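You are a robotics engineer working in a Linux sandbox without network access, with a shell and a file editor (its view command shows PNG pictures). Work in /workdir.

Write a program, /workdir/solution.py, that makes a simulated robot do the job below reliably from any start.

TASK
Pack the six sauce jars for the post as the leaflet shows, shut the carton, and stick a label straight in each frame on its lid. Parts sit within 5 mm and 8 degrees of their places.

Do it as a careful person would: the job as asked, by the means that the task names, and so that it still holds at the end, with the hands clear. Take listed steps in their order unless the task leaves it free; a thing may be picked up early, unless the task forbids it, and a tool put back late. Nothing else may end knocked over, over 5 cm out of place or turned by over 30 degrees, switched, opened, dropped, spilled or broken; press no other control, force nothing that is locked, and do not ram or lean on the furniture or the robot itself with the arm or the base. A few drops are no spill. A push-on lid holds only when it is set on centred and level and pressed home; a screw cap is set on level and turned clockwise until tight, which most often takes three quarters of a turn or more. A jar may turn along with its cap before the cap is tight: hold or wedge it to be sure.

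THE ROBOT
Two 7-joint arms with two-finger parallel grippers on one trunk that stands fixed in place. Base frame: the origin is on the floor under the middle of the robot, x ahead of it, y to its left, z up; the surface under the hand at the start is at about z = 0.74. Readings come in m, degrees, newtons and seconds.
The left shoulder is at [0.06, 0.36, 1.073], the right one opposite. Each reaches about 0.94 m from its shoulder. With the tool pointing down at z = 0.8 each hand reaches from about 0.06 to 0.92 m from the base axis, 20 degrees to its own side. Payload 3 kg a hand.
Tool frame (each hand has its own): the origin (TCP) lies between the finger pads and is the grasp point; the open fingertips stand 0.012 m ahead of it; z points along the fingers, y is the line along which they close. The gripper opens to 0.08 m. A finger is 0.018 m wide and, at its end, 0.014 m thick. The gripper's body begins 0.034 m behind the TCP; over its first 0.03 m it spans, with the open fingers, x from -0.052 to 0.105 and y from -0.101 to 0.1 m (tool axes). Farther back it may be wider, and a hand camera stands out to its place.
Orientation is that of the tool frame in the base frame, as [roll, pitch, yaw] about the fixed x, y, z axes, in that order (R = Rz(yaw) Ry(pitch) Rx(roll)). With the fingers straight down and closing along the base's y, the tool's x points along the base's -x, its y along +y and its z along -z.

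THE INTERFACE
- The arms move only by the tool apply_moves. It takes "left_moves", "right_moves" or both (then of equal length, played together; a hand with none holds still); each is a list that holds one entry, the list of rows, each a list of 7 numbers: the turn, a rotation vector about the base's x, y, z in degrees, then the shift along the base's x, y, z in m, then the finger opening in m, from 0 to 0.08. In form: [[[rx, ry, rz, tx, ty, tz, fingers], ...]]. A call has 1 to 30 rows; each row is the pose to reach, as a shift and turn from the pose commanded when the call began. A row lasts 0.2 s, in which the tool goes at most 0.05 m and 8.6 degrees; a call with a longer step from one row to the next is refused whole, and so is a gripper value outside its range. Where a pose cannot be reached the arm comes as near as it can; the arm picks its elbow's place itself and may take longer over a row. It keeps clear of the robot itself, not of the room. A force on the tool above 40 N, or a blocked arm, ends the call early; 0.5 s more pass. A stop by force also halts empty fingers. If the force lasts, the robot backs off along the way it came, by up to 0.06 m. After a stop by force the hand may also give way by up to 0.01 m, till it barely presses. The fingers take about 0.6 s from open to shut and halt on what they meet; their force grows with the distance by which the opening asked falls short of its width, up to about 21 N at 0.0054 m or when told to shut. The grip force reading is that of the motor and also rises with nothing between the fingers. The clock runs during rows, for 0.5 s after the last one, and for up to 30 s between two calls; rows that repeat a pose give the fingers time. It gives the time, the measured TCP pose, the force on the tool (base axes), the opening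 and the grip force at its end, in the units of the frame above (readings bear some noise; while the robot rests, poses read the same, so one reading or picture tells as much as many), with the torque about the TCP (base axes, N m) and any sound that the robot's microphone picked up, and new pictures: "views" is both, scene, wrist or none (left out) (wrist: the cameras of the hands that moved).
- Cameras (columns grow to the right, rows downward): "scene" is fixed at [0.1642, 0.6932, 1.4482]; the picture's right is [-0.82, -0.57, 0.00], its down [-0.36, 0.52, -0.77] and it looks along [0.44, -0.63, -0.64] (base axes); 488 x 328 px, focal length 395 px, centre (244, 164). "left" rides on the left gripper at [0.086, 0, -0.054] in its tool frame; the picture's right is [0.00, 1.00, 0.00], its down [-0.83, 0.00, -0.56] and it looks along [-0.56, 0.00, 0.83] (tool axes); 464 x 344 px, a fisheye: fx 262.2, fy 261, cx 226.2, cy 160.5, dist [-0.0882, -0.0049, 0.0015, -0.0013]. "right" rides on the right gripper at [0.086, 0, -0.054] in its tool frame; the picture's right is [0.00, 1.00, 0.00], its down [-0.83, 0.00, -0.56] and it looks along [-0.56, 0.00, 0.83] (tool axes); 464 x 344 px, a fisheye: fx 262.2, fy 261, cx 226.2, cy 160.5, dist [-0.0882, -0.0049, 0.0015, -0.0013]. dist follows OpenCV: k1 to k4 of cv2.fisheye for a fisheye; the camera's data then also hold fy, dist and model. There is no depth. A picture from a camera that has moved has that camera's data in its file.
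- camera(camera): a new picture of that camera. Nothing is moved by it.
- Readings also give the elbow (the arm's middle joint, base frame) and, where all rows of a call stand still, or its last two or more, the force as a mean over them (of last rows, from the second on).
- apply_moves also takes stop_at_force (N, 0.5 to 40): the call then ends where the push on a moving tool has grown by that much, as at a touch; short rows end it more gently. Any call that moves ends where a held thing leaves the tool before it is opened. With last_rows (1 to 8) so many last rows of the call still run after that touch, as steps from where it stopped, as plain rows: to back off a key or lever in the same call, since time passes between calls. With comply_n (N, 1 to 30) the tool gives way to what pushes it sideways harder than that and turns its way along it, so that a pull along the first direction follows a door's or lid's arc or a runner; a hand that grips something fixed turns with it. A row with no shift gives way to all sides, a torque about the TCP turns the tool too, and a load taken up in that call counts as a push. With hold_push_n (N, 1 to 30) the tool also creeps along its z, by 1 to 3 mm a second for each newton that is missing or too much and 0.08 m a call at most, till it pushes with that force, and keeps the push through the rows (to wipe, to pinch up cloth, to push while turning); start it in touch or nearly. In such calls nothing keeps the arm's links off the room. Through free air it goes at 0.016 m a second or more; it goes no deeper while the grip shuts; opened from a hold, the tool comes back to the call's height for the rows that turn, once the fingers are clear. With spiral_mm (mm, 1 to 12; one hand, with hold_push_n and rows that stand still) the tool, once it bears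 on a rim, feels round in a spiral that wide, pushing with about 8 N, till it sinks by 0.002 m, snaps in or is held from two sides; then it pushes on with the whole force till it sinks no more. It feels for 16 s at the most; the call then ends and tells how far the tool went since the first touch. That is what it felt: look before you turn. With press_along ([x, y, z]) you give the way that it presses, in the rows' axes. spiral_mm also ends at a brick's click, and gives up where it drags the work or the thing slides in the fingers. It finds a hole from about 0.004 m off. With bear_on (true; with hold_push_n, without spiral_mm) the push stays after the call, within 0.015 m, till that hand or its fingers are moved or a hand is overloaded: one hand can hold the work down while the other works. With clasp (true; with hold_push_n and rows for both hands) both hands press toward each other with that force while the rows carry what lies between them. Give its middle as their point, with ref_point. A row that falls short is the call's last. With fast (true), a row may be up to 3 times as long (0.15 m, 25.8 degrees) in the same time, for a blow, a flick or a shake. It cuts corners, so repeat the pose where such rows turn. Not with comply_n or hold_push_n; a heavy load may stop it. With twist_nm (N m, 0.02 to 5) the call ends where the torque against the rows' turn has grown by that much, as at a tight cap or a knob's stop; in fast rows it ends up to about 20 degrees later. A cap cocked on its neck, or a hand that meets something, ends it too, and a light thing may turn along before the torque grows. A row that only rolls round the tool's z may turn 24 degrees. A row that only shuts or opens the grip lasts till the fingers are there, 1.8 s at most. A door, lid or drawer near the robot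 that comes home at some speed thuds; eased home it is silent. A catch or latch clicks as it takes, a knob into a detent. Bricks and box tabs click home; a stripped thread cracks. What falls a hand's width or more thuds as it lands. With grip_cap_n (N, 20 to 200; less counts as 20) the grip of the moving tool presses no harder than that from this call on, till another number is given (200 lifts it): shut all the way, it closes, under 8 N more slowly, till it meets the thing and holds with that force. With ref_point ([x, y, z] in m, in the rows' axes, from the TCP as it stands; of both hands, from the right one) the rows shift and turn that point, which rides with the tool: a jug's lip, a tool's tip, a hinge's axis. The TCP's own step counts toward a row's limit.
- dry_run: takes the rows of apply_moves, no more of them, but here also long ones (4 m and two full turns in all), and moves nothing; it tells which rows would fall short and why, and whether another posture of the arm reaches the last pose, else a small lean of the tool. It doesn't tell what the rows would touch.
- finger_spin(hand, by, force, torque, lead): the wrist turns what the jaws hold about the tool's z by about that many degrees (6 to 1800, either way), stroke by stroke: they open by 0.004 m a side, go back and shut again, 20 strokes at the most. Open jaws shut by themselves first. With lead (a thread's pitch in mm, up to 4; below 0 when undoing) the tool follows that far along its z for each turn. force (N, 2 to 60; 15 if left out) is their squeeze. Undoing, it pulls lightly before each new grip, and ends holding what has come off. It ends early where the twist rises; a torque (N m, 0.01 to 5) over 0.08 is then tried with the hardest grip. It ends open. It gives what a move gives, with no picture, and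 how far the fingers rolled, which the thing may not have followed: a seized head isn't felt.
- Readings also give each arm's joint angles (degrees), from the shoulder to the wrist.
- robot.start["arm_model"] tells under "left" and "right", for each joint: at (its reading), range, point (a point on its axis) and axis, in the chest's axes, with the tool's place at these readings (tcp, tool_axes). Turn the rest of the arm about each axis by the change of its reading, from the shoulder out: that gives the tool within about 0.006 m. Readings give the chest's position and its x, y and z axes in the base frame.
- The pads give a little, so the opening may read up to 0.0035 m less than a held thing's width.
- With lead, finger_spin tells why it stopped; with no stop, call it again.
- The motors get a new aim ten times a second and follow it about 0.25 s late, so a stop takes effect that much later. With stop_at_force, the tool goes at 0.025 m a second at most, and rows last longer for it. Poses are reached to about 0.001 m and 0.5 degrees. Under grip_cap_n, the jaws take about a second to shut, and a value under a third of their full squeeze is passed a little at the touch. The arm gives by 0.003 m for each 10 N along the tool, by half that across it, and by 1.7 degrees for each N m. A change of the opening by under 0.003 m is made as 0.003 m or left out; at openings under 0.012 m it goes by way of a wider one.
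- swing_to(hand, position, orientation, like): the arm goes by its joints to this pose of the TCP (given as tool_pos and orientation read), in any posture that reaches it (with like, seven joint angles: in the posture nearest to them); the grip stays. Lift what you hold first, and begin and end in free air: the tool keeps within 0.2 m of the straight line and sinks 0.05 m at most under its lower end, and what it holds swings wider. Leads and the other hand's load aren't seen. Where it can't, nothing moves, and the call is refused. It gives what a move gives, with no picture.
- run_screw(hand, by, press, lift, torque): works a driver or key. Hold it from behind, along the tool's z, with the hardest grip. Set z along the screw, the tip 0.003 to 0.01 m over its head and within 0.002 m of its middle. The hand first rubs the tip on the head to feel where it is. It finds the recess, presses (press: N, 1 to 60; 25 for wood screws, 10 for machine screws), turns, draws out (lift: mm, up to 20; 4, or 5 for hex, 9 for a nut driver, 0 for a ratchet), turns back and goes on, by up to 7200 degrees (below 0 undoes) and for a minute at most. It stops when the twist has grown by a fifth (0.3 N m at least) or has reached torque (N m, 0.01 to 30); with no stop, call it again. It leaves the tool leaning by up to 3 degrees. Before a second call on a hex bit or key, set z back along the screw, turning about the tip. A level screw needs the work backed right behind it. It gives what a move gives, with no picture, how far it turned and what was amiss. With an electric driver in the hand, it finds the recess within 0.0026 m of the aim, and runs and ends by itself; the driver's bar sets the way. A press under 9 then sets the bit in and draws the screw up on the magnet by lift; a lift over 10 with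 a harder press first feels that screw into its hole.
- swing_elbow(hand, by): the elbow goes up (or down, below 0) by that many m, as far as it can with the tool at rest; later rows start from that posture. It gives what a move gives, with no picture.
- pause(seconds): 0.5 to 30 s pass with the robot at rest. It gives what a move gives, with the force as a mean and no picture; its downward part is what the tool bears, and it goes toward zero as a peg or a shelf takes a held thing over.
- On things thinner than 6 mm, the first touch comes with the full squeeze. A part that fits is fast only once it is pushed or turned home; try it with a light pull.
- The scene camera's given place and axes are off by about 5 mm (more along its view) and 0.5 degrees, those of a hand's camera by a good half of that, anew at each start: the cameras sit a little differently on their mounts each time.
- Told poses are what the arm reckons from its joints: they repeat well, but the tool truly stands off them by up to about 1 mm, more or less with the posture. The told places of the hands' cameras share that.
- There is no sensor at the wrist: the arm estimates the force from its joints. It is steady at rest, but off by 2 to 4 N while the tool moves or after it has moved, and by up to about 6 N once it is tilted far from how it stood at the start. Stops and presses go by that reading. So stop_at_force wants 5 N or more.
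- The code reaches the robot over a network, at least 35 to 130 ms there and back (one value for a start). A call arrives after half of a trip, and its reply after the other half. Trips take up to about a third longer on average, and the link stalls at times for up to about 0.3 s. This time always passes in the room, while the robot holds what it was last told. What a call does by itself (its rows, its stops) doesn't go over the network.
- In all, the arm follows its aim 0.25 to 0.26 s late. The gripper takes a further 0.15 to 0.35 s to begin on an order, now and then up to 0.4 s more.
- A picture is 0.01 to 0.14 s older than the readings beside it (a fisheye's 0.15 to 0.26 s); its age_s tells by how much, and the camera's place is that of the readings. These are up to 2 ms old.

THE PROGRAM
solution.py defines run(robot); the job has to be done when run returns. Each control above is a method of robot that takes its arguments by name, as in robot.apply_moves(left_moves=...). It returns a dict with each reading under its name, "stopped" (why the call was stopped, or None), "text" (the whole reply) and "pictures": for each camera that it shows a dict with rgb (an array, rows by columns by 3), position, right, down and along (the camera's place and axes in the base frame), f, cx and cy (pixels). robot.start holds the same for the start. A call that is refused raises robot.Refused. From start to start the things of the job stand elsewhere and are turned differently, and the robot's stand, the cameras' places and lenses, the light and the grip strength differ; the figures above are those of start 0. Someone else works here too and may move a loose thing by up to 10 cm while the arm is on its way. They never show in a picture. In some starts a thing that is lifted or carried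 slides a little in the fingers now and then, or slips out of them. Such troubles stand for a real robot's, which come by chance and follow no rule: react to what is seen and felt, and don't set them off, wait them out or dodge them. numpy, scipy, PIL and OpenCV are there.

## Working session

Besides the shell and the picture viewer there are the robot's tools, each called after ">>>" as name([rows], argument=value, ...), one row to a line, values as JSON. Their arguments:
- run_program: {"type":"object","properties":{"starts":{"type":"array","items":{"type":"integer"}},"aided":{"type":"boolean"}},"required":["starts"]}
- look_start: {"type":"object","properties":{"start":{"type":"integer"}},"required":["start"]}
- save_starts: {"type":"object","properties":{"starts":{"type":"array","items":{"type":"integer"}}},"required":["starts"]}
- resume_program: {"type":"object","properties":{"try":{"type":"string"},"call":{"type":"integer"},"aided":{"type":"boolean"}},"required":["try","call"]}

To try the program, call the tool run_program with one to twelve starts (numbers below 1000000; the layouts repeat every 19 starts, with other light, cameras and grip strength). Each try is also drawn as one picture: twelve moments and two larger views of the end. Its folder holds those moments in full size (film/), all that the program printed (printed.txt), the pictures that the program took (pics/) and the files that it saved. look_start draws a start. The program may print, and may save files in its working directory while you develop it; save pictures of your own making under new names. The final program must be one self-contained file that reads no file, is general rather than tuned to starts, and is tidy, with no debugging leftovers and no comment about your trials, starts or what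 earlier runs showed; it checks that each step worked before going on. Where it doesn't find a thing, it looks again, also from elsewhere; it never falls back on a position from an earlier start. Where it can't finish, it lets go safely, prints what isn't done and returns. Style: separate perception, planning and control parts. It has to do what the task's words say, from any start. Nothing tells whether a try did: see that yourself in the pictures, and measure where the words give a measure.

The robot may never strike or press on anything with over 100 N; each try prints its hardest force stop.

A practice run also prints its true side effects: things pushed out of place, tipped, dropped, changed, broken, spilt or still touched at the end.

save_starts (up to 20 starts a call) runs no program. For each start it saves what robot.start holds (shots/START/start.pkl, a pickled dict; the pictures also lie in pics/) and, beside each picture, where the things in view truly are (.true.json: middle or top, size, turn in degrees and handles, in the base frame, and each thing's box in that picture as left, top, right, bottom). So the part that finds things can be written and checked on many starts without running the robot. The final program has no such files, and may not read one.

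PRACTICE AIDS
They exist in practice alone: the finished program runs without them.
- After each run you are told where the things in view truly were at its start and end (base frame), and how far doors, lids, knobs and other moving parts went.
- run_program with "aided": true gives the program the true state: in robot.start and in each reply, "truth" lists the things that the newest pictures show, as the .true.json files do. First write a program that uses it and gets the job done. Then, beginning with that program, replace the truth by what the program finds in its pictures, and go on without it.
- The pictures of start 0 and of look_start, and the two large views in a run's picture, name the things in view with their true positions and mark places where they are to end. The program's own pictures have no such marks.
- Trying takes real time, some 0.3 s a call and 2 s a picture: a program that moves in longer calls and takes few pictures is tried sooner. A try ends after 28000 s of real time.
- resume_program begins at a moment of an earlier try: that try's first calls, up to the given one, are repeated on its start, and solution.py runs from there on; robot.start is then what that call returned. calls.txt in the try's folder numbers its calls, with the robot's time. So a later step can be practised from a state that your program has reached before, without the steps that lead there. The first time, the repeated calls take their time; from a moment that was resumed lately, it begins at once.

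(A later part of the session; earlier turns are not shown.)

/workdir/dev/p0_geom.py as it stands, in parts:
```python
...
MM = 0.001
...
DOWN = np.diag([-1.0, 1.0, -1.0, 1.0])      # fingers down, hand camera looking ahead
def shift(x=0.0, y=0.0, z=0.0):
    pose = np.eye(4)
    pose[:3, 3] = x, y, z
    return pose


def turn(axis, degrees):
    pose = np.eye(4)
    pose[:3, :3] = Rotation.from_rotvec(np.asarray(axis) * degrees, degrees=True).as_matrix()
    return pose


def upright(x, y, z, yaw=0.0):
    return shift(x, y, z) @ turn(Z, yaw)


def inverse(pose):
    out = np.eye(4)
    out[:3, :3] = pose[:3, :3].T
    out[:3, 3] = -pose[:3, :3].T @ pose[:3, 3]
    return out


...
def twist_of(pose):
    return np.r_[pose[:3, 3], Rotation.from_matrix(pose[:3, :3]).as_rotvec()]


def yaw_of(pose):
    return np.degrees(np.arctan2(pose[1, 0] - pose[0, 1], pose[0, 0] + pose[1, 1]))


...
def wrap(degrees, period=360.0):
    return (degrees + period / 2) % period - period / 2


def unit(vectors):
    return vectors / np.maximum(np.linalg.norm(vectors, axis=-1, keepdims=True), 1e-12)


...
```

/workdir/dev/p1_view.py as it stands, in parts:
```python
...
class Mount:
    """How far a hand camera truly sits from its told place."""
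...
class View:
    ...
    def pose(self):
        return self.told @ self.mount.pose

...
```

View /workdir/tmp/a.png

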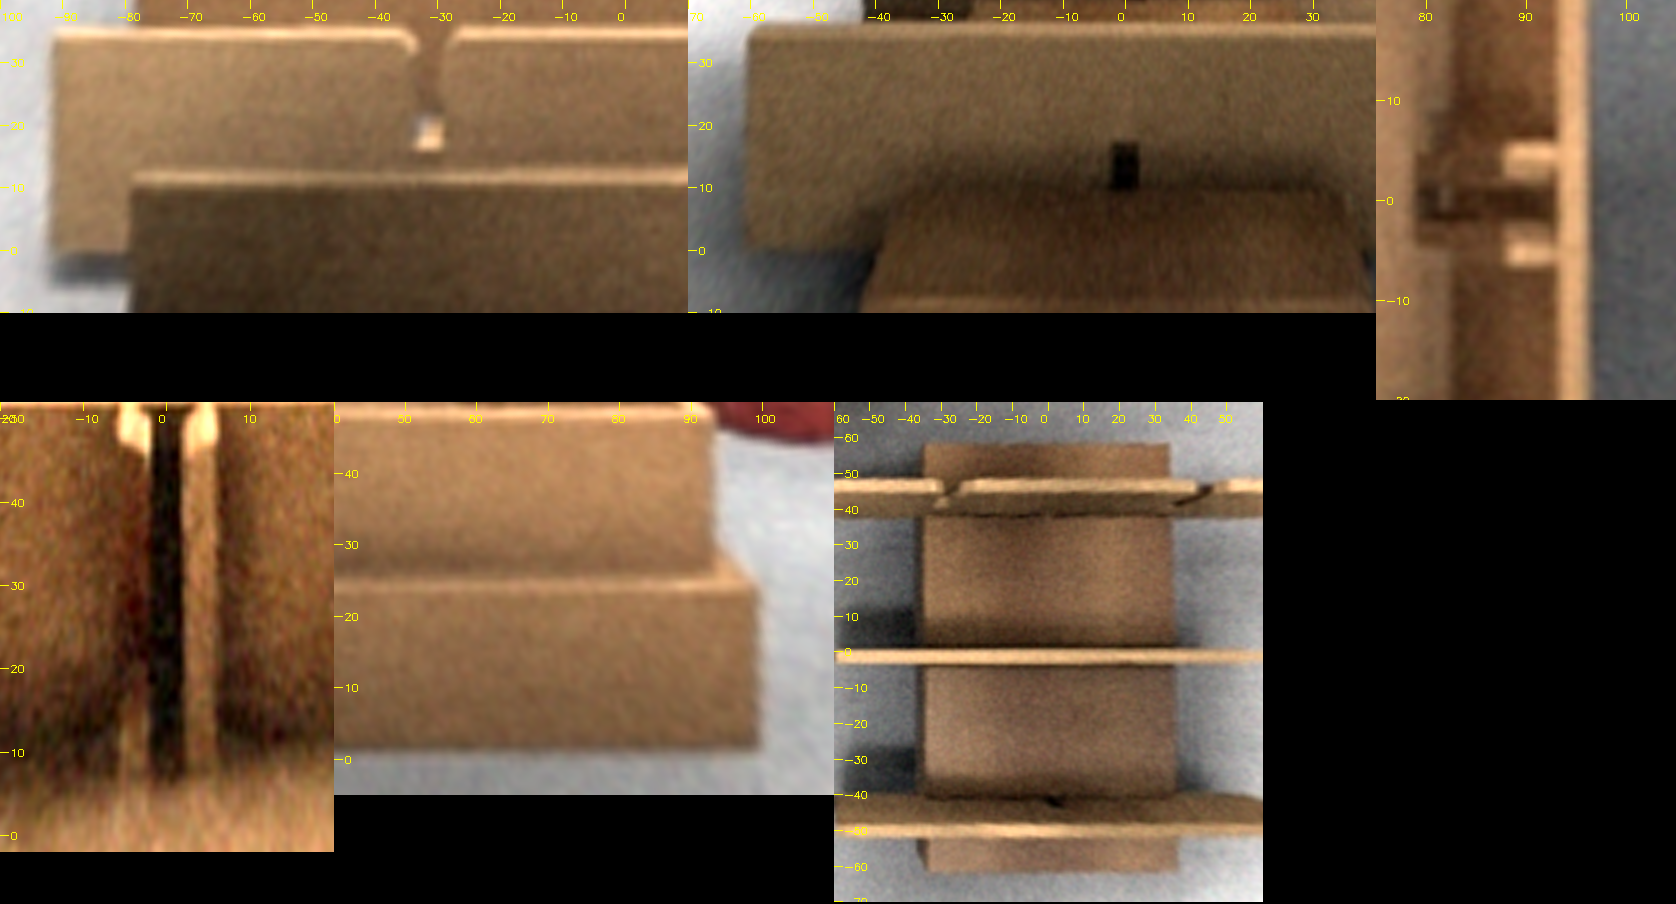

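```bash
cd /workdir; cat > dev/x_control.py <<'EOF'
import pickle
LOG=[]
SHOULDER={'left':np.array([0.06,0.36,1.073]),'right':np.array([0.06,-0.36,1.073])}
MID_TWIST={'left':-45.0,'right':45.0}
def desc(T): 
    e=Rotation.from_matrix(T[:3,:3]).as_euler('xyz',degrees=True)
    return '[%.1f %.1f %.1f | %.2f %.2f %.2f]'%(*(T[:3,3]*1000),*e)
def tool_pose(place,yaw,lean=np.zeros(3)):
    T=turn(lean,1.0)@turn(Z,yaw)@DOWN; T[:3,3]=place; return T
def split_pose(side,T):
    axis=np.cross(-Z,T[:3,2]); lean=unit(axis)*np.degrees(np.arctan2(np.linalg.norm(axis),-T[2,2]))
    yaw=yaw_of(turn(lean,-1.0)@T@DOWN)
    d=T[:3,3]-0.2*T[:3,2]-SHOULDER[side]; mid=np.degrees(np.arctan2(d[1],d[0]))+MID_TWIST[side]
    return np.r_[T[:3,3],mid+wrap(yaw-mid),lean]
class Arm:
    def __init__(s,robot,side):
        s.robot,s.side,s.mount=robot,side,Mount(); s.read(robot.start); s.asked=s.opening
    def read(s,r):
        s.reply=r; s.pose=shift(*r[s.side+'_tool_pos']); s.pose[:3,:3]=Rotation.from_euler('xyz',r[s.side+'_orientation'],degrees=True).as_matrix()
        s.opening=r[s.side+'_opening']; s.force=np.array(r[s.side+'_wrist_force']); s.stopped=r['stopped']
    def play(s,poses,opening,**kw):
        rows=[]
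        for T in poses:
            rv=Rotation.from_matrix(T[:3,:3]@s.pose[:3,:3].T).as_rotvec(degrees=True)
            rows.append([*map(float,rv),*map(float,T[:3,3]-s.pose[:3,3]),float(opening)])
        r=s.robot.apply_moves(**{s.side+'_moves':[rows]},**kw); s.read(r); s.asked=opening
        e=twist_of(inverse(poses[-1])@s.pose)
        extra=[l for l in r['text'].split('\n') if not l.startswith(('left_','right_','t:','chest','left joints','right joints'))]
        print(f"t{r['t']} {s.side} {desc(s.pose)} err {(s.pose[:3,3]-poses[-1][:3,3]).round(4)*1000} {np.degrees(e[3:]).round(1)} F {s.force} T {r[s.side+'_wrist_torque']} op {s.opening} gf {r[s.side+'_gripper_force']} stop {s.stopped} {extra}")
    def move(s,*goals,opening=None,step=0.04,spin=8.0,hold=0,**kw):
        opening=s.asked if opening is None else opening
        a=split_pose(s.side,s.pose); path=[]
        for g in goals:
            b=split_pose(s.side,g); d=b-a
            n=max(1,int(np.ceil(max(np.linalg.norm(d[:3])/step,(abs(d[3])+np.linalg.norm(d[4:]))/spin))))
            for k in range(1,n+1):
                q=a+d*k/n; path.append(tool_pose(q[:3],q[3],q[4:]))
            a=b
        path+=[path[-1]]*hold
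        while path:
            n=len(path) if len(path)<=20 else 20
            s.play(path[:n],opening,**kw); path=path[n:]
            if s.stopped: break
    def settle(s,goal,tries=3):
        for _ in range(tries):
            e=twist_of(inverse(goal)@s.pose)
            if np.linalg.norm(e[:3])<0.3*MM and np.degrees(np.linalg.norm(e[3:]))<0.15: break
            s.play([goal]*2,s.asked)
    def grip(s,opening,**kw): s.play([s.pose]*2,opening,**kw)
    def look(s,name):
        r=s.robot.camera(camera=s.side); LOG.append((name,s.side,r['pictures'][s.side],s.pose,s.opening)); pickle.dump(LOG,open('log.pkl','wb'))
        print('   PIC',name)
    def scene(s): s.robot.camera(camera='scene')
def up(T,dz): return shift(0,0,dz)@T
def at(T,x,y,z,yaw=0): return T@upright(x*MM,y*MM,z*MM,yaw)@DOWN
C=upright(0.6546,-0.0003,0.74,-90.34)
EOF
cat > dev/e3.py <<'EOF'
def run(robot):
    np.set_printoptions(suppress=True,precision=2)
    L=Arm(robot,'left'); R=Arm(robot,'right')
    R.move(tool_pose([0.35,-0.5,1.05],0))
    P=upright(0.4556,0.0185,0.74,-100.33)
    g=at(P,0,0,14)
    L.move(up(g,0.04),opening=0.048,hold=1); L.settle(up(g,0.04)); L.look('pad_pre')
    L.move(g,step=0.005,stop_at_force=6); L.grip(0.040); L.grip(0.036); L.grip(0.033); L.look('pad_grip')
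    L.move(up(g,0.06),step=0.02,hold=1); L.look('pad_lift')
    p=at(C,0,0,14+4)
    L.move(up(p,0.055),hold=1); L.settle(up(p,0.055)); L.look('pad_hover')
    L.move(up(p,0.008),step=0.005,stop_at_force=6); L.move(up(p,-0.004),step=0.001,stop_at_force=5); L.grip(0.048); L.move(up(p,0.09),hold=2); L.look('pad_done')
    D=upright(0.5353,0.2995,0.747,-101.34)
    g=at(D,0,0,30)
    L.move(up(p,0.16),up(g,0.14),up(g,0.03),opening=0.022,hold=1); L.settle(up(g,0.03)); L.look('long_pre')
    L.move(g,step=0.005,stop_at_force=6); L.settle(g); L.grip(0.0); L.look('long_grip')
    L.move(up(g,0.02),step=0.005); L.move(up(g,0.13),hold=1); L.look('long_lift')
    p=at(C,0,0,14+30)
    L.move(up(p,0.13),up(p,0.04),hold=1); L.settle(up(p,0.04)); L.look('long_hover')
    L.move(up(p,0.02),step=0.002,stop_at_force=6); L.look('long_mid'); L.move(up(p,-0.003),step=0.0015,stop_at_force=10); L.look('long_in')
    L.grip(0.02); L.move(up(p,0.07),hold=2); L.look('long_done')
    for k,D in enumerate((upright(0.494,0.3077,0.747,-101.37),upright(0.4526,0.3162,0.747,-101.32))):
        g=at(D,-16,0,30)
        L.move(up(L.pose,0.05),up(g,0.14),up(g,0.03),opening=0.022,hold=1); L.settle(up(g,0.03)); L.look('short_pre')
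        L.move(g,step=0.005,stop_at_force=6); L.settle(g); L.grip(0.0)
        L.move(up(g,0.02),step=0.005); L.move(up(g,0.13),hold=1); L.look('short_lift')
        p=at(C@upright((31.5,-31.5)[k]*MM,0,0,90),-16,0,14+30)
        L.move(up(p,0.13),up(p,0.04),hold=1); L.settle(up(p,0.04)); L.look('short_hover')
        L.move(up(p,0.02),step=0.002,stop_at_force=6);  L.move(up(p,-0.003),step=0.0015,stop_at_force=10); L.look('short_in')
        L.grip(0.02); L.move(up(p,0.07),hold=2); L.look('short_done')
    L.move(tool_pose([0.45,0.35,1.0],0))
    for k,(S,cell) in enumerate((((0.4975,-0.1285),(63,31.5)),((0.5015,-0.2115),(0,31.5)))):
        g=at(upright(*S,0.74),0,0,48+2,45)
        R.move(up(g,0.15),up(g,0.03),opening=0.066,hold=1); R.settle(up(g,0.03)); R.look('slv_pre')
        R.move(g,step=0.005,stop_at_force=6); R.grip(0.053); R.grip(0.050); R.look('slv_grip'); 
        if k: R.grip(0.046)
        R.move(up(g,0.08),step=0.02,hold=1); R.look('slv_lift')
        p=at(C,*cell,14+50,135)
        R.move(up(p,0.07),up(p,0.04),hold=1); R.settle(up(p,0.04)); R.look('slv_hover')
        R.move(up(p,0.006),step=0.005,stop_at_force=6);  R.move(up(p,-0.001),step=0.001,stop_at_force=5)
        R.grip(0.060); R.move(up(p,0.07),hold=2); R.look('slv_done')
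    for k,(S,cell) in enumerate((((0.5865,-0.1635),(63,31.5)),)):
        g=at(upright(*S,0.74),0,0,66,45)
        R.move(up(g,0.1),up(g,0.03),opening=0.060,hold=1); R.settle(up(g,0.03)); R.look('jar_pre')
        R.move(g,step=0.005,stop_at_force=6); R.grip(0.03); R.look('jar_grip')
        R.move(up(g,0.09),step=0.02,hold=1); R.look('jar_lift')
        p=at(C,*cell,14+66,135)
        R.move(up(p,0.075),up(p,0.055),hold=1); R.settle(up(p,0.055)); R.look('jar_hover')
        R.move(up(p,0.03),step=0.003,stop_at_force=6);R.move(up(p,0.006),step=0.003,stop_at_force=6);  R.move(up(p,-0.003),step=0.001,stop_at_force=5)
        R.grip(0.054); R.move(up(p,0.07),hold=2); R.look('jar_done')
    R.move(tool_pose([0.35,-0.5,1.05],0))
    D=upright(0.6593,0.2805,0.74,-98.14)
    g=at(D,0,0,96,90)
    L.move(up(g,0.15),up(g,0.04),opening=0.04,hold=1); L.settle(up(g,0.04)); L.look('lid_pre')
    L.move(g,step=0.005,stop_at_force=6); L.settle(g); L.grip(0.0); L.look('lid_grip')
    L.move(up(g,0.12),step=0.02,hold=1); L.look('lid_lift')
    p=at(C,0,0,24+96,90)
    L.move(up(p,0.095),up(p,0.07),step=0.02,hold=1); L.settle(up(p,0.07)); L.look('lid_hover')
    L.move(up(p,0.028),step=0.005,stop_at_force=6); L.settle(up(p,0.028)); L.look('lid_low')
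    L.move(up(p,-0.006),step=0.0015,stop_at_force=20); L.grip(0.04); L.move(up(p,0.07),hold=2); L.look('lid_done'); L.scene()
EOF
cat dev/p0_geom.py dev/p1_view.py dev/x_control.py dev/e3.py > solution.py
```

```text
(no output)
```

>>> run_program(starts=[0], aided=true)

```text
start 0: the program ran to its end; ended at 244 s after 192 calls; force stops 1, the hardest at 55 N; side effects: none; picture: runs/005_start0/film.png
truly, at the start (base frame, m): jar carton middle [0.654, -0.001, 0.763], turned -90.0 degrees; foam pad middle [0.455, 0.018, 0.745], turned -100.0 degrees; long divider middle [0.535, 0.299, 0.764], turned -101.0 degrees; short divider middle [0.493, 0.307, 0.764], turned -101.0 degrees; short divider middle [0.452, 0.315, 0.764], turned -101.0 degrees; net sleeve middle [0.396, -0.159, 0.764], turned 85.0 degrees; sauce jar middle [0.586, -0.164, 0.775], turned -130.0 degrees; net sleeve middle [0.418, -0.246, 0.764], turned 107.0 degrees; sauce jar middle [0.59, -0.252, 0.775], turned -111.0 degrees; net sleeve middle [0.418, -0.33, 0.764], turned 124.0 degrees; sauce jar middle [0.586, -0.343, 0.775], turned -97.0 degrees; net sleeve middle [0.497, -0.129, 0.764], turned 118.0 degrees; sauce jar middle [0.698, -0.167, 0.775], turned -67.0 degrees; net sleeve middle [0.501, -0.212, 0.764], turned 170.0 degrees; sauce jar middle [0.708, -0.243, 0.775], turned -36.0 degrees; net sleeve middle [0.516, -0.337, 0.764], turned -172.0 degrees
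truly, at the end (base frame, m): jar carton middle [0.66, -0.002, 0.763], turned -91.0 degrees; foam pad middle [0.454, 0.018, 0.745], turned -100.0 degrees; long divider middle [0.533, 0.299, 0.764], turned -102.0 degrees; net sleeve middle [0.396, -0.159, 0.764], turned 85.0 degrees; net sleeve middle [0.418, -0.246, 0.764], turned 107.0 degrees; sauce jar middle [0.59, -0.252, 0.775], turned -111.0 degrees; net sleeve middle [0.418, -0.33, 0.764], turned 124.0 degrees; sauce jar middle [0.586, -0.343, 0.775], turned -97.0 degrees; sauce jar middle [0.698, -0.167, 0.775], turned -67.0 degrees; sauce jar middle [0.708, -0.243, 0.775], turned -36.0 degrees; net sleeve middle [0.516, -0.337, 0.764], turned -172.0 degrees; sauce jar middle [0.707, -0.326, 0.775], turned -48.0 degrees; carton lid middle [0.661, -0.002, 0.815], turned -91.0 degrees; address label middle [0.802, 0.394, 0.825], turned -87.0 degrees; fragile label middle [0.807, 0.314, 0.825], turned -87.0 degrees; leaflet middle [0.875, 0.031, 0.873], turned -84.0 degrees
p 0.01 gf 21.3 stop None ['stops so far: 1, the hardest at 55 N']
   PIC lid_lift
t225.9 left [654.7 -0.6 929.0 | 180.00 0.20 179.30] err [ 0.1 -0.3 -1. ] [ 0.  -0.2  0.4] F [ 0.2  0.  -1.1] T [-0.11, 0.15, -0.06] op 0.01 gf 20.8 stop None ['stops so far: 1, the hardest at 55 N']
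t226.9 left [655.3 -0.6 930.8 | 179.60 0.00 179.80] err [ 0.7 -0.3  0.8] [-0.4  0.  -0.1] F [-0.1 -0.1 -1.4] T [0.07, 0.12, -0.06] op 0.01 gf 21.5 stop None ['stops so far: 1, the hardest at 55 N']
t227.9 left [653.9 -0.1 929.7 | -179.70 -0.20 179.80] err [-0.7  0.2 -0.3] [ 0.3  0.2 -0.1] F [ 0.  -0.3 -1.2] T [0.06, 0.12, -0.09] op 0.01 gf 21.1 stop None ['stops so far: 1, the hardest at 55 N']
t228.8 left [654.7 0.0 929.8 | 180.00 0.20 179.80] err [ 0.1  0.3 -0.2] [-0.  -0.2 -0.1] F [ 0.1  0.6 -1. ] T [-0.05, 0.2, -0.09] op 0.01 gf 20.9 stop None ['stops so far: 1, the hardest at 55 N']
   PIC lid_hover
t231.3 left [654.7 -0.4 888.3 | 180.00 0.20 179.80] err [ 0.1 -0.1  0.3] [-0.  -0.2 -0.1] F [ 0.2 -0.5  0.6] T [0.11, 0.13, 0.0] op 0.01 gf 21.0 stop None ['stops so far: 1, the hardest at 55 N']
t232.3 left [654.9 -0.4 888.1 | 179.90 -0.50 179.30] err [ 0.3 -0.1  0.1] [-0.1  0.5  0.4] F [ 0.1 -0.1 -1.1] T [-0.01, 0.1, -0.05] op 0.01 gf 20.7 stop None ['stops so far: 1, the hardest at 55 N']
t233.3 left [654.8 -0.4 888.2 | 180.00 0.20 179.80] err [ 0.2 -0.1  0.2] [-0.  -0.2 -0.1] F [ 0.3 -0.1 -1.3] T [-0.05, 0.18, -0.04] op 0.01 gf 20.7 stop None ['stops so far: 1, the hardest at 55 N']
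t234.3 left [654.4 -0.5 887.5 | 180.00 0.30 179.80] err [-0.2 -0.2 -0.5] [-0.  -0.3 -0.1] F [-0.2  0.5 -0.8] T [-0.05, 0.2, 0.04] op 0.01 gf 21.1 stop None ['stops so far: 1, the hardest at 55 N']
   PIC lid_low
t238.9 left [653.8 -1.5 863.4 | -179.90 0.20 179.40] err [-0.8 -1.2  5. ] [ 0.1 -0.2  0.3] F [-4.1 -0.3  6.7] T [0.07, -0.04, 0.0] op 0.01 gf 20.8 stop None ['stops so far: 1, the hardest at 55 N']
t240.2 left [654.9 -0.4 858.7 | -179.80 0.00 179.70] err [ 0.3 -0.1  4.7] [ 0.2 -0.  -0. ] F [-6.9  2.4 15.1] T [0.06, 0.02, -0.15] op 0.01 gf 21.1 stop None ['stops so far: 1, the hardest at 55 N']
t242.4 left [654.9 -0.4 858.9 | -179.80 0.00 179.70] err [0.  0.  0.2] [0. 0. 0.] F [ 0.5  0.9 -0.9] T [0.0, 0.18, -0.06] op 0.0402 gf 0.1 stop None ['stops so far: 1, the hardest at 55 N']
t243.8 left [654.6 1.6 920.9 | 179.80 -0.30 179.70] err [ 0.   1.9 -9.1] [-0.2  0.3 -0. ] F [-0.3 -0.2 -1.1] T [0.04, 0.03, -0.1] op 0.0402 gf 0.1 stop None ['stops so far: 1, the hardest at 55 N']
   PIC lid_done
```

```bash
cd /workdir; d=$(ls -d runs/* | tail -1); echo $d; cut -c1-230 $d/printed.txt | sed 's/ T \[[^]]*\]//; s/stop None \[\]//; s/  */ /g' | head -90
```

```text
runs/005_start0
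t1.9 right [349.7 -500.1 1049.5 | 179.90 0.20 180.00] err [-0.3 -0.1 -0.5] [-0.1 -0.2 -0. ] F [-0.4 -1.6 -0.8] op 0.0799 gf 0.0 
t5.3 left [455.7 17.6 793.8 | 179.80 0.10 79.60] err [ 0.1 -0.9 -0.2] [-0.2 -0.1 0.1] F [-0.3 0.7 -0.4] op 0.0481 gf 0.0 
t6.3 left [455.1 18.5 793.6 | -179.80 -0.30 79.70] err [-0.5 0. -0.4] [ 0.2 0.3 -0. ] F [-0.2 -0.2 -0.3] op 0.0481 gf 0.1 
t7.2 left [456.3 19.2 794.9 | -179.90 0.40 79.70] err [0.7 0.7 0.9] [ 0.1 -0.4 -0. ] F [-0.8 -0.2 0.2] op 0.0481 gf 0.1 
t8.2 left [455.8 18.1 793.7 | 179.80 0.10 79.70] err [ 0.2 -0.4 -0.3] [-0.2 -0.1 -0. ] F [-0.4 0.1 0.2] op 0.0481 gf 0.1 
 PIC pad_pre
t10.5 left [455.3 18.5 753.8 | -179.80 -0.30 79.70] err [-0.3 0. -0.2] [ 0.2 0.3 -0. ] F [-1.1 0.4 -0.2] op 0.0481 gf 0.0 
t11.8 left [455.3 18.5 753.7 | -179.80 -0.30 79.70] err [ 0. 0. -0.1] [0. 0. 0.] F [-0.9 0.4 -0.2] op 0.04 gf 0.1 
t13.3 left [455.3 18.5 753.7 | -179.80 -0.30 79.70] err [0. 0. 0.] [0. 0. 0.] F [-1. 0.3 -0.3] op 0.0359 gf 0.1 
t14.6 left [455.3 18.5 753.7 | -179.80 -0.30 79.70] err [0. 0. 0.] [0. 0. 0.] F [-1.1 0.3 -0.5] op 0.0297 gf 13.6 stop stopped in row 2 (left hand): the held thing left the tool; the commanded pose is now th
 PIC pad_grip
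t16.4 left [454.9 18.7 814.1 | 180.00 0.00 79.80] err [-0.7 0.2 0.1] [ 0. -0. -0.1] F [-0.2 0.3 -1.1] op 0.0327 gf 0.1 
 PIC pad_lift
t18.5 left [655.1 -0.3 813.1 | -179.90 -0.10 89.60] err [0.5 0. 0.1] [0.1 0.1 0.1] F [-0.7 -0.2 -0.9] op 0.0327 gf 0.1 
t19.5 left [655.0 -0.4 813.2 | -180.00 -0.10 89.50] err [ 0.4 -0.1 0.2] [-0. 0.1 0.2] F [-0.8 -0.1 -0.9] op 0.0327 gf 0.0 
t20.4 left [655.0 -0.4 813.2 | -180.00 -0.10 89.50] err [ 0.4 -0.1 0.2] [-0. 0.1 0.2] F [-0.7 -0.1 -1. ] op 0.0327 gf 0.2 
t21.4 left [653.9 -0.2 812.2 | 179.80 0.30 90.00] err [-0.7 0.1 -0.8] [-0.2 -0.3 -0.3] F [-1.2 1.1 -1.1] op 0.0327 gf 0.1 
 PIC pad_hover
t24.1 left [655.1 -0.2 766.0 | 180.00 -0.10 89.50] err [0.5 0.1 0. ] [-0. 0.1 0.2] F [0.2 0.1 0.2] op 0.0327 gf 0.1 
t27.5 left [654.1 -0.8 756.3 | 180.00 -0.10 89.50] err [-0.5 -0.5 2.3] [-0. 0.1 0.2] F [0.2 0.8 0.5] op 0.0327 gf 0.0 stop stopped in row 13 (left hand): the force on the tool changed by as much as was as
t28.9 left [654.1 -0.8 756.3 | 180.00 -0.10 89.50] err [0. 0. 0.] [0. 0. 0.] F [0.6 0.7 0.1] op 0.0478 gf 0.0 
t30.4 left [654.6 0.5 848.3 | 180.00 0.20 89.90] err [0. 0.8 0.3] [-0. -0.2 -0.2] F [ 0. 0.6 -0.3] op 0.0478 gf 0.1 
 PIC pad_done
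t34.1 left [534.8 299.3 806.8 | -179.70 -0.10 78.50] err [-0.5 -0.2 -0.2] [0.3 0.1 0.2] F [ 0.5 0.2 -0.1] op 0.0216 gf 0.0 
t35.1 left [536.0 299.3 806.6 | 179.90 0.30 79.00] err [ 0.7 -0.2 -0.4] [-0.1 -0.3 -0.3] F [-0.5 0.3 -1.5] op 0.0216 gf 0.1 
t36.1 left [535.0 299.5 807.7 | 179.90 -0.40 78.50] err [-0.3 0. 0.7] [-0.1 0.4 0.2] F [-0.5 0.2 -1.3] op 0.0216 gf 0.0 
t37.0 left [535.9 299.6 806.4 | 179.90 0.30 78.50] err [ 0.6 0.1 -0.6] [-0.1 -0.3 0.2] F [-0.6 -0.3 -0.8] op 0.0216 gf 0.0 
 PIC long_pre
t38.2 left [535.5 299.2 802.8 | 179.80 0.30 78.50] err [ 0.2 -0.3 25.8] [-0.2 -0.3 0.2] F [ 0.4 0.9 -0.4] op 0.0216 gf 0.1 stop stopped in row 3 (left hand): the force on the tool changed by as much as was a
t39.2 left [541.7 298.5 792.4 | 174.90 -0.40 78.80] err [ 6.4 -1. 15.4] [-5.1 0.4 -0.1] F [ 0.1 -0.1 29.1] op 0.0216 gf 0.1 
t40.1 left [542.5 298.3 792.0 | 174.20 -0.30 78.60] err [ 7.2 -1.2 15. ] [-5.8 0.3 0.1] F [-2.2 -0.2 2.2] op 0.0216 gf 0.0 stop stopped in row 2 (left hand): the force on the tool passed its limit at 55 
t41.1 left [542.1 298.5 792.1 | 175.70 -0.20 78.60] err [ 6.8 -1. 15.1] [-4.3 0.2 0.1] F [ 0.6 0.6 28.3] op 0.0216 gf 0.1 stop None ['stops so far: 1, the hardest at 55 N']
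t42.4 left [541.7 298.8 793.5 | 176.20 -0.30 78.60] err [-0.4 0.3 1.4] [0.5 0.1 0. ] F [-3. 1.6 33.4] op 0.0 gf 16.0 stop None ['stops so far: 1, the hardest at 55 N']
 PIC long_grip
t43.6 left [537.6 299.0 797.2 | 179.30 0.10 78.80] err [ 2.3 -0.5 0.2] [-0.7 -0.1 -0.1] F [ 6. -0.3 31. ] op 0.0 gf 16.8 stop None ['stops so far: 1, the hardest at 55 N']
t45.0 left [525.9 300.9 890.2 | -174.40 0.30 78.80] err [ -9.4 1.4 -16.8] [ 5.6 -0.3 -0.1] F [ 0.3 -0.1 -1. ] op 0.0 gf 16.4 stop None ['stops so far: 1, the hardest at 55 N']
 PIC long_lift
t48.2 left [654.3 -0.1 823.4 | -179.80 -0.10 89.60] err [-0.3 0.2 -0.6] [0.2 0.1 0.1] F [-0.4 0.4 0.2] op 0.0 gf 16.2 stop None ['stops so far: 1, the hardest at 55 N']
t49.2 left [654.5 -0.0 823.7 | -179.80 -0.10 89.60] err [-0.1 0.3 -0.3] [0.2 0.1 0.1] F [-0.4 0.5 0.2] op 0.0 gf 16.5 stop None ['stops so far: 1, the hardest at 55 N']
t50.2 left [655.8 -0.2 824.7 | 179.90 0.30 89.60] err [1.2 0.1 0.7] [-0.1 -0.3 0.1] F [-0.1 1.3 -0.1] op 0.0 gf 16.6 stop None ['stops so far: 1, the hardest at 55 N']
t51.1 left [654.3 -0.5 823.2 | 179.80 -0.10 89.60] err [-0.3 -0.2 -0.8] [-0.2 0.1 0.1] F [ 0.5 1. -1. ] op 0.0 gf 15.8 stop None ['stops so far: 1, the hardest at 55 N']
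 PIC long_hover
t53.8 left [654.1 -0.5 804.2 | 179.80 -0.10 89.60] err [-0.5 -0.2 0.2] [-0.2 0.1 0.1] F [-0.3 -0.4 0.3] op 0.0 gf 16.5 stop None ['stops so far: 1, the hardest at 55 N']
 PIC long_mid
t57.7 left [655.0 -0.1 781.2 | -179.80 0.10 89.60] err [0.4 0.2 0.2] [ 0.2 -0.1 0.1] F [-0.5 -0.3 0.1] op 0.0 gf 16.9 stop None ['stops so far: 1, the hardest at 55 N']
 PIC long_in
t59.1 left [655.0 -0.1 781.3 | -179.80 0.10 90.10] err [0. 0. 0.1] [-0. -0. -0.5] F [-0.3 -0.4 0.2] op 0.02 gf 0.0 stop None ['stops so far: 1, the hardest at 55 N']
t60.5 left [654.6 -0.2 854.5 | -179.80 0.10 89.70] err [0. 0.1 0.5] [ 0.2 -0.1 -0. ] F [ 0.2 1.5 -0.1] op 0.02 gf 0.1 stop None ['stops so far: 1, the hardest at 55 N']
 PIC long_done
t64.3 left [496.5 323.0 807.0 | -179.90 -0.10 78.40] err [-0.7 -0.4 0. ] [0.1 0.1 0.2] F [-0.2 -0.3 0.1] op 0.023 gf 0.0 stop None ['stops so far: 1, the hardest at 55 N']
t65.3 left [497.5 323.8 807.1 | 180.00 -0.10 78.40] err [0.3 0.4 0.1] [-0. 0.1 0.2] F [-0.3 -0.2 -0.2] op 0.023 gf 0.0 stop None ['stops so far: 1, the hardest at 55 N']
t66.3 left [497.4 323.9 807.0 | 179.60 0.20 78.90] err [0.2 0.5 0. ] [-0.4 -0.2 -0.3] F [-0.2 -0.2 -0.5] op 0.023 gf 0.0 stop None ['stops so far: 1, the hardest at 55 N']
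t67.3 left [497.5 323.0 806.7 | 180.00 -0.10 78.40] err [ 0.3 -0.4 -0.3] [-0. 0.1 0.2] F [-0.5 0.1 0. ] op 0.023 gf 0.0 stop None ['stops so far: 1, the hardest at 55 N']
 PIC short_pre
t69.1 left [497.0 322.4 776.9 | -179.90 -0.10 78.90] err [-0.2 -1. -0.1] [ 0.1 0.1 -0.3] F [-0.4 0.2 0.1] op 0.023 gf 0.1 stop None ['stops so far: 1, the hardest at 55 N']
t70.1 left [497.1 324.1 776.9 | -179.90 -0.10 78.40] err [-0.1 0.7 -0.1] [0.1 0.1 0.2] F [-0.2 0.1 -0.2] op 0.023 gf 0.1 stop None ['stops so far: 1, the hardest at 55 N']
t71.1 left [497.8 323.5 777.0 | 179.70 0.20 79.00] err [0.6 0.1 0. ] [-0.3 -0.2 -0.4] F [-0.5 -0.1 0.3] op 0.023 gf 0.0 stop None ['stops so far: 1, the hardest at 55 N']
t72.1 left [496.7 322.6 776.9 | -179.90 -0.10 78.40] err [-0.5 -0.8 -0.1] [0.1 0.1 0.2] F [-0.1 0.4 -0.8] op 0.023 gf 0.2 stop None ['stops so far: 1, the hardest at 55 N']
t73.4 left [496.4 323.1 777.2 | -179.90 -0.10 78.40] err [-0.3 0.5 0.3] [0. 0. 0.] F [-0.5 0.8 -0.8] op 0.0024 gf 21.1 stop None ['stops so far: 1, the hardest at 55 N']
t74.8 left [497.5 323.6 796.9 | -179.90 -0.10 78.40] err [ 0.3 0.2 -0.1] [0.1 0.1 0.2] F [-0.4 -0.4 -1.2] op 0.0024 gf 21.2 stop None ['stops so far: 1, the hardest at 55 N']
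t76.2 left [497.0 323.7 906.6 | -179.80 0.20 79.00] err [-0.2 0.3 -0.4] [ 0.2 -0.2 -0.4] F [ 0.3 0.7 -0.4] op 0.0024 gf 20.7 stop None ['stops so far: 1, the hardest at 55 N']
 PIC short_lift
t80.2 left [638.8 -32.1 824.4 | 179.80 0.10 179.50] err [ 0.4 -0.4 0.4] [-0.2 -0.1 0.2] F [0. 0.4 0.3] op 0.0024 gf 20.7 stop None ['stops so far: 1, the hardest at 55 N']
t81.2 left [638.2 -31.6 824.4 | -180.00 -0.20 179.50] err [-0.2 0.1 0.4] [-0. 0.2 0.2] F [-0.5 0. -0.1] op 0.0024 gf 21.1 stop None ['stops so far: 1, the hardest at 55 N']
t82.2 left [638.1 -31.5 823.6 | 179.80 0.10 180.00] err [-0.3 0.2 -0.4] [-0.2 -0.1 -0.3] F [ 0. 0.1 -0.3] op 0.0024 gf 20.9 stop None ['stops so far: 1, the hardest at 55 N']
t83.2 left [638.9 -31.9 824.3 | -179.50 0.00 179.50] err [ 0.5 -0.2 0.3] [0.5 0. 0.2] F [0.2 0.3 0.3] op 0.0024 gf 20.9 stop None ['stops so far: 1, the hardest at 55 N']
 PIC short_hover
t86.0 left [638.2 -31.6 803.4 | -179.90 -0.00 179.50] err [-0.2 0.1 -0.6] [0.1 0. 0.2] F [0.9 1. 0.7] op 0.0024 gf 21.0 stop None ['stops so far: 1, the hardest at 55 N']
t89.6 left [638.2 -32.1 780.7 | 179.70 -0.20 180.00] err [-0.2 -0.4 -0.3] [-0.3 0.2 -0.3] F [-0.1 -0.4 -0.6] op 0.0024 gf 20.7 stop None ['stops so far: 1, the hardest at 55 N']
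 PIC short_in
t90.9 left [638.2 -32.0 780.8 | 179.70 -0.20 180.00] err [0. 0.1 0.1] [0. 0. 0.] F [ 0. -0.4 -0.6] op 0.0194 gf 0.1 stop None ['stops so far: 1, the hardest at 55 N']
t92.2 left [638.5 -31.0 854.6 | -179.90 0.20 179.50] err [0.1 0.7 0.6] [ 0.1 -0.2 0.2] F [-0.5 1.6 -0.2] op 0.0194 gf 0.1 stop None ['stops so far: 1, the hardest at 55 N']
 PIC short_done
t96.7 left [455.6 331.9 806.4 | 179.70 0.00 78.50] err [-0.1 0. -0.6] [-0.3 -0. 0.2] F [-1.1 -0.2 1. ] op 0.0224 gf 0.0 stop None ['stops so far: 1, the hardest at 55 N']
t97.7 left [456.0 331.2 807.6 | -179.80 0.00 78.90] err [ 0.3 -0.7 0.6] [ 0.2 -0. -0.2] F [-0.1 0. 0. ] op 0.0224 gf 0.0 stop None ['stops so far: 1, the hardest at 55 N']
t98.6 left [455.0 331.9 806.3 | -179.80 0.00 78.90] err [-0.7 0. -0.7] [ 0.2 -0. -0.2] F [0. 0.2 0.1] op 0.0224 gf 0.0 stop None ['stops so far: 1, the hardest at 55 N']
t99.6 left [455.9 332.5 807.4 | -179.80 0.00 78.40] err [0.2 0.6 0.4] [0.2 0. 0.3] F [-0.5 -0.5 -0.2] op 0.0224 gf 0.0 stop None ['stops so far: 1, the hardest at 55 N']
 PIC short_pre
t101.7 left [455.8 331.7 777.1 | 179.70 0.00 78.50] err [ 0.1 -0.2 0.1] [-0.3 -0. 0.2] F [0.2 0.2 0.6] op 0.0224 gf 0.1 stop None ['stops so far: 1, the hardest at 55 N']
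t102.6 left [455.8 331.6 777.1 | 179.70 0.00 79.00] err [ 0.1 -0.3 0.1] [-0.3 0. -0.3] F [0.3 0. 1. ] op 0.0224 gf 0.0 stop None ['stops so far: 1, the hardest at 55 N']
t103.6 left [455.5 332.2 777.3 | -179.90 0.00 78.60] err [-0.2 0.3 0.3] [0.1 0. 0.1] F [ 0. -0.7 0.9] op 0.0224 gf 0.1 stop None ['stops so far: 1, the hardest at 55 N']
t104.6 left [455.6 331.4 776.2 | -179.80 0.00 78.60] err [-0.1 -0.5 -0.8] [0.2 0. 0.1] F [ 0. -0.2 0.2] op 0.0224 gf 0.0 stop None ['stops so far: 1, the hardest at 55 N']
t105.9 left [455.7 331.4 776.2 | -179.90 0.00 78.60] err [0.1 0. 0. ] [-0.1 0. 0. ] F [ 0.2 -0.1 0.4] op 0.0024 gf 21.4 stop None ['stops so far: 1, the hardest at 55 N']
t107.5 left [456.3 332.2 797.5 | -179.80 0.00 78.60] err [0.6 0.3 0.5] [0.2 0. 0.1] F [ 0.1 -0.6 -0.2] op 0.0024 gf 20.8 stop None ['stops so far: 1, the hardest at 55 N']
t108.9 left [454.9 331.9 907.1 | 179.90 0.10 78.70] err [-0.8 0. 0.1] [-0.1 -0.1 -0. ] F [-0.5 0.7 -0.6] op 0.0024 gf 21.0 stop None ['stops so far: 1, the hardest at 55 N']
 PIC short_lift
t113.0 left [639.7 31.4 823.6 | 179.90 0.10 179.60] err [ 0.9 0.1 -0.4] [-0.1 -0.1 0.1] F [ 0. -0.5 0. ] op 0.0024 gf 21.0 stop None ['stops so far: 1, the hardest at 55 N']
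t113.9 left [638.4 31.7 823.7 | 179.90 0.10 179.60] err [-0.4 0.4 -0.3] [-0.1 -0.1 0.1] F [ 0. -0.3 0.4] op 0.0024 gf 21.1 stop None ['stops so far: 1, the hardest at 55 N']
t114.9 left [638.9 30.6 824.5 | -179.80 -0.30 179.60] err [ 0.1 -0.7 0.5] [0.2 0.3 0.1] F [-0.5 0.1 -0.7] op 0.0024 gf 20.7 stop None ['stops so far: 1, the hardest at 55 N']
t115.9 left [638.8 31.6 824.6 | 179.90 0.10 -179.90] err [0. 0.3 0.6] [-0.1 -0.1 -0.4] F [ 0.7 0.3 -0.2] op 0.0024 gf 21.1 stop None ['stops so far: 1, the hardest at 55 N']
```

```bash
cd /workdir; d=runs/005_start0; cut -c1-260 $d/printed.txt | sed "s/ T \[[^]]*\]//; s/stop None \[.*//; s/  */ /g; s/err.* F /F /" | sed -n '91,200p' | awk '/PIC/{printf "%s\n", prev " <" $2 ">"; prev=""; next} {if ($0 ~ /stop/) print; prev=$0}' | cut -c1-200
cat > dev/show.py <<'EOF'
import sys,pickle,cv2,numpy as np
run=sys.argv[1]; cols=int(sys.argv[2]); sc=float(sys.argv[3]); names=sys.argv[4:]
L=pickle.load(open(run+'/log.pkl','rb')); ims=[]
for i,e in enumerate(L):
    if any((n==e[0]) or (n.isdigit() and int(n)==i) or (n.endswith('*') and e[0].startswith(n[:-1])) or ('-' in n and n.replace('-','').isdigit() and int(n.split('-')[0])<=i<=int(n.split('-')[1])) for n in names):
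        im=e[2]['rgb'][::-1,::-1,::-1].astype(np.float32); im=im*min(2.2,235/np.percentile(im,99.5))
        im=cv2.resize(np.clip(im,0,255).astype(np.uint8),(int(464*sc),int(344*sc)),interpolation=cv2.INTER_CUBIC if sc>=1 else cv2.INTER_AREA)
        cv2.putText(im,f'{i} {e[0]} {e[1][0]}',(5,16),0,0.55,(0,255,255),2); ims.append(im)
while len(ims)%cols: ims.append(np.zeros_like(ims[0]))
cv2.imwrite('tmp/a.png',np.vstack([np.hstack(ims[r:r+cols]) for r in range(0,len(ims),cols)]))
EOF
python3 dev/show.py $d 4 1 1 2 6 13 14 15 20 21 22 23 24 30 32 33 34 39
```

```text
 <short_hover>
t122.3 left [638.6 31.2 781.5 | -179.80 -0.30 179.60] F [ 0.3 0.9 -0.4] op 0.0024 gf 20.8  <short_in>
t125.0 left [638.7 31.3 853.8 | 179.90 0.00 179.60] F [-0.6 -0.3 0.6] op 0.0194 gf 0.0  <short_done>
t134.1 right [497.3 -129.2 820.1 | 179.80 -0.00 -134.70] F [-0.2 -0.1 -1. ] op 0.0659 gf 0.0  <slv_pre>
t138.7 right [496.9 -128.0 790.7 | 179.80 0.00 -135.20] F [-0.6 -1.1 1.8] op 0.0508 gf 1.7 stop stopped in row 2 (right hand): the held thing left the tool; the commanded pose is now the measured one 
t138.7 right [496.9 -128.0 790.7 | 179.80 0.00 -135.20] F [-0.6 -1.1 1.8] op 0.0508 gf 1.7 stop stopped in row 2 (right hand): the held thing left the tool; the commanded pose is now the measured one 
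t140.4 right [496.9 -128.6 870.1 | 179.80 0.00 -135.20] F [-0.4 1. -2.8] op 0.0505 gf 1.3  <slv_lift>
t145.3 right [686.0 -64.1 844.6 | -179.80 0.00 -135.70] F [-0.1 0.7 1.1] op 0.0505 gf 1.1  <slv_hover>
t152.3 right [684.7 -63.4 873.8 | 179.70 -0.20 -135.70] F [ 3. -0.7 -2.6] op 0.0605 gf 0.1  <slv_done>
t158.1 right [501.5 -210.8 820.1 | 179.90 -0.10 -134.90] F [ 0.2 -0.1 -2.9] op 0.0664 gf 0.0  <slv_pre>
t163.3 right [501.5 -211.3 789.9 | 179.80 -0.10 -134.90] F [-1.4 0.5 -2.2] op 0.0459 gf 11.6 stop stopped in row 2 (right hand): the held thing left the tool; the commanded pose is now the measured on
t163.3 right [501.5 -211.3 789.9 | 179.80 -0.10 -134.90] F [-1.4 0.5 -2.2] op 0.0459 gf 11.6 stop stopped in row 2 (right hand): the held thing left the tool; the commanded pose is now the measured on
t164.7 right [501.5 -211.2 790.6 | 179.70 -0.10 -134.80] F [-1.3 1.1 -1.9] op 0.0451 gf 2.0 stop stopped in row 2 (right hand): the held thing left the tool; the commanded pose is now the measured one
t166.2 right [502.0 -212.0 869.7 | 179.80 0.00 -134.90] F [ 0.5 -0.4 0. ] op 0.0456 gf 2.9  <slv_lift>
t171.8 right [686.3 -0.6 844.4 | 179.90 -0.10 -135.60] F [ 0.2 0. -1.8] op 0.0456 gf 2.9  <slv_hover>
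t178.8 right [685.5 -0.1 873.7 | -180.00 0.10 -135.10] F [ 1.7 2.1 -0.6] op 0.0597 gf 0.2  <slv_done>
t184.0 right [586.3 -163.6 835.8 | 179.60 -0.20 -135.20] F [ 0.4 0.5 -0.8] op 0.0597 gf 0.0  <jar_pre>
t187.2 right [586.2 -163.1 805.7 | 179.90 0.00 -134.80] F [ 0.4 -2.1 -0.3] op 0.0432 gf 20.9  <jar_grip>
t189.1 right [586.2 -163.8 896.2 | -179.90 0.10 -134.80] F [ 1.1 1.1 -3.2] op 0.0432 gf 20.8  <jar_lift>
t193.9 right [685.3 -63.7 875.2 | -179.70 0.00 -135.40] F [ 0.3 -1.9 -0.9] op 0.0432 gf 20.7  <jar_hover>
t203.6 right [685.8 -63.7 890.1 | 179.70 0.00 -135.40] F [ 1.5 -0.6 -1.4] op 0.054 gf 0.0  <jar_done>
t212.8 left [659.5 281.0 875.7 | 179.90 -0.20 171.90] F [ 0.9 0.7 -1.4] op 0.0394 gf 0.1  <lid_pre>
t219.4 left [659.9 280.6 835.6 | -179.70 0.10 171.80] F [ 0.6 0.5 -0.7] op 0.01 gf 20.7  <lid_grip>
t221.7 left [658.9 281.1 956.7 | 179.90 0.00 171.80] F [ 0.7 -1. -1.2] op 0.01 gf 21.3  <lid_lift>
t228.8 left [654.7 0.0 929.8 | 180.00 0.20 179.80] F [ 0.1 0.6 -1. ] op 0.01 gf 20.9  <lid_hover>
t234.3 left [654.4 -0.5 887.5 | 180.00 0.30 179.80] F [-0.2 0.5 -0.8] op 0.01 gf 21.1  <lid_low>
t243.8 left [654.6 1.6 920.9 | 179.80 -0.30 179.70] F [-0.3 -0.2 -1.1] op 0.0402 gf 0.1  <lid_done>
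```

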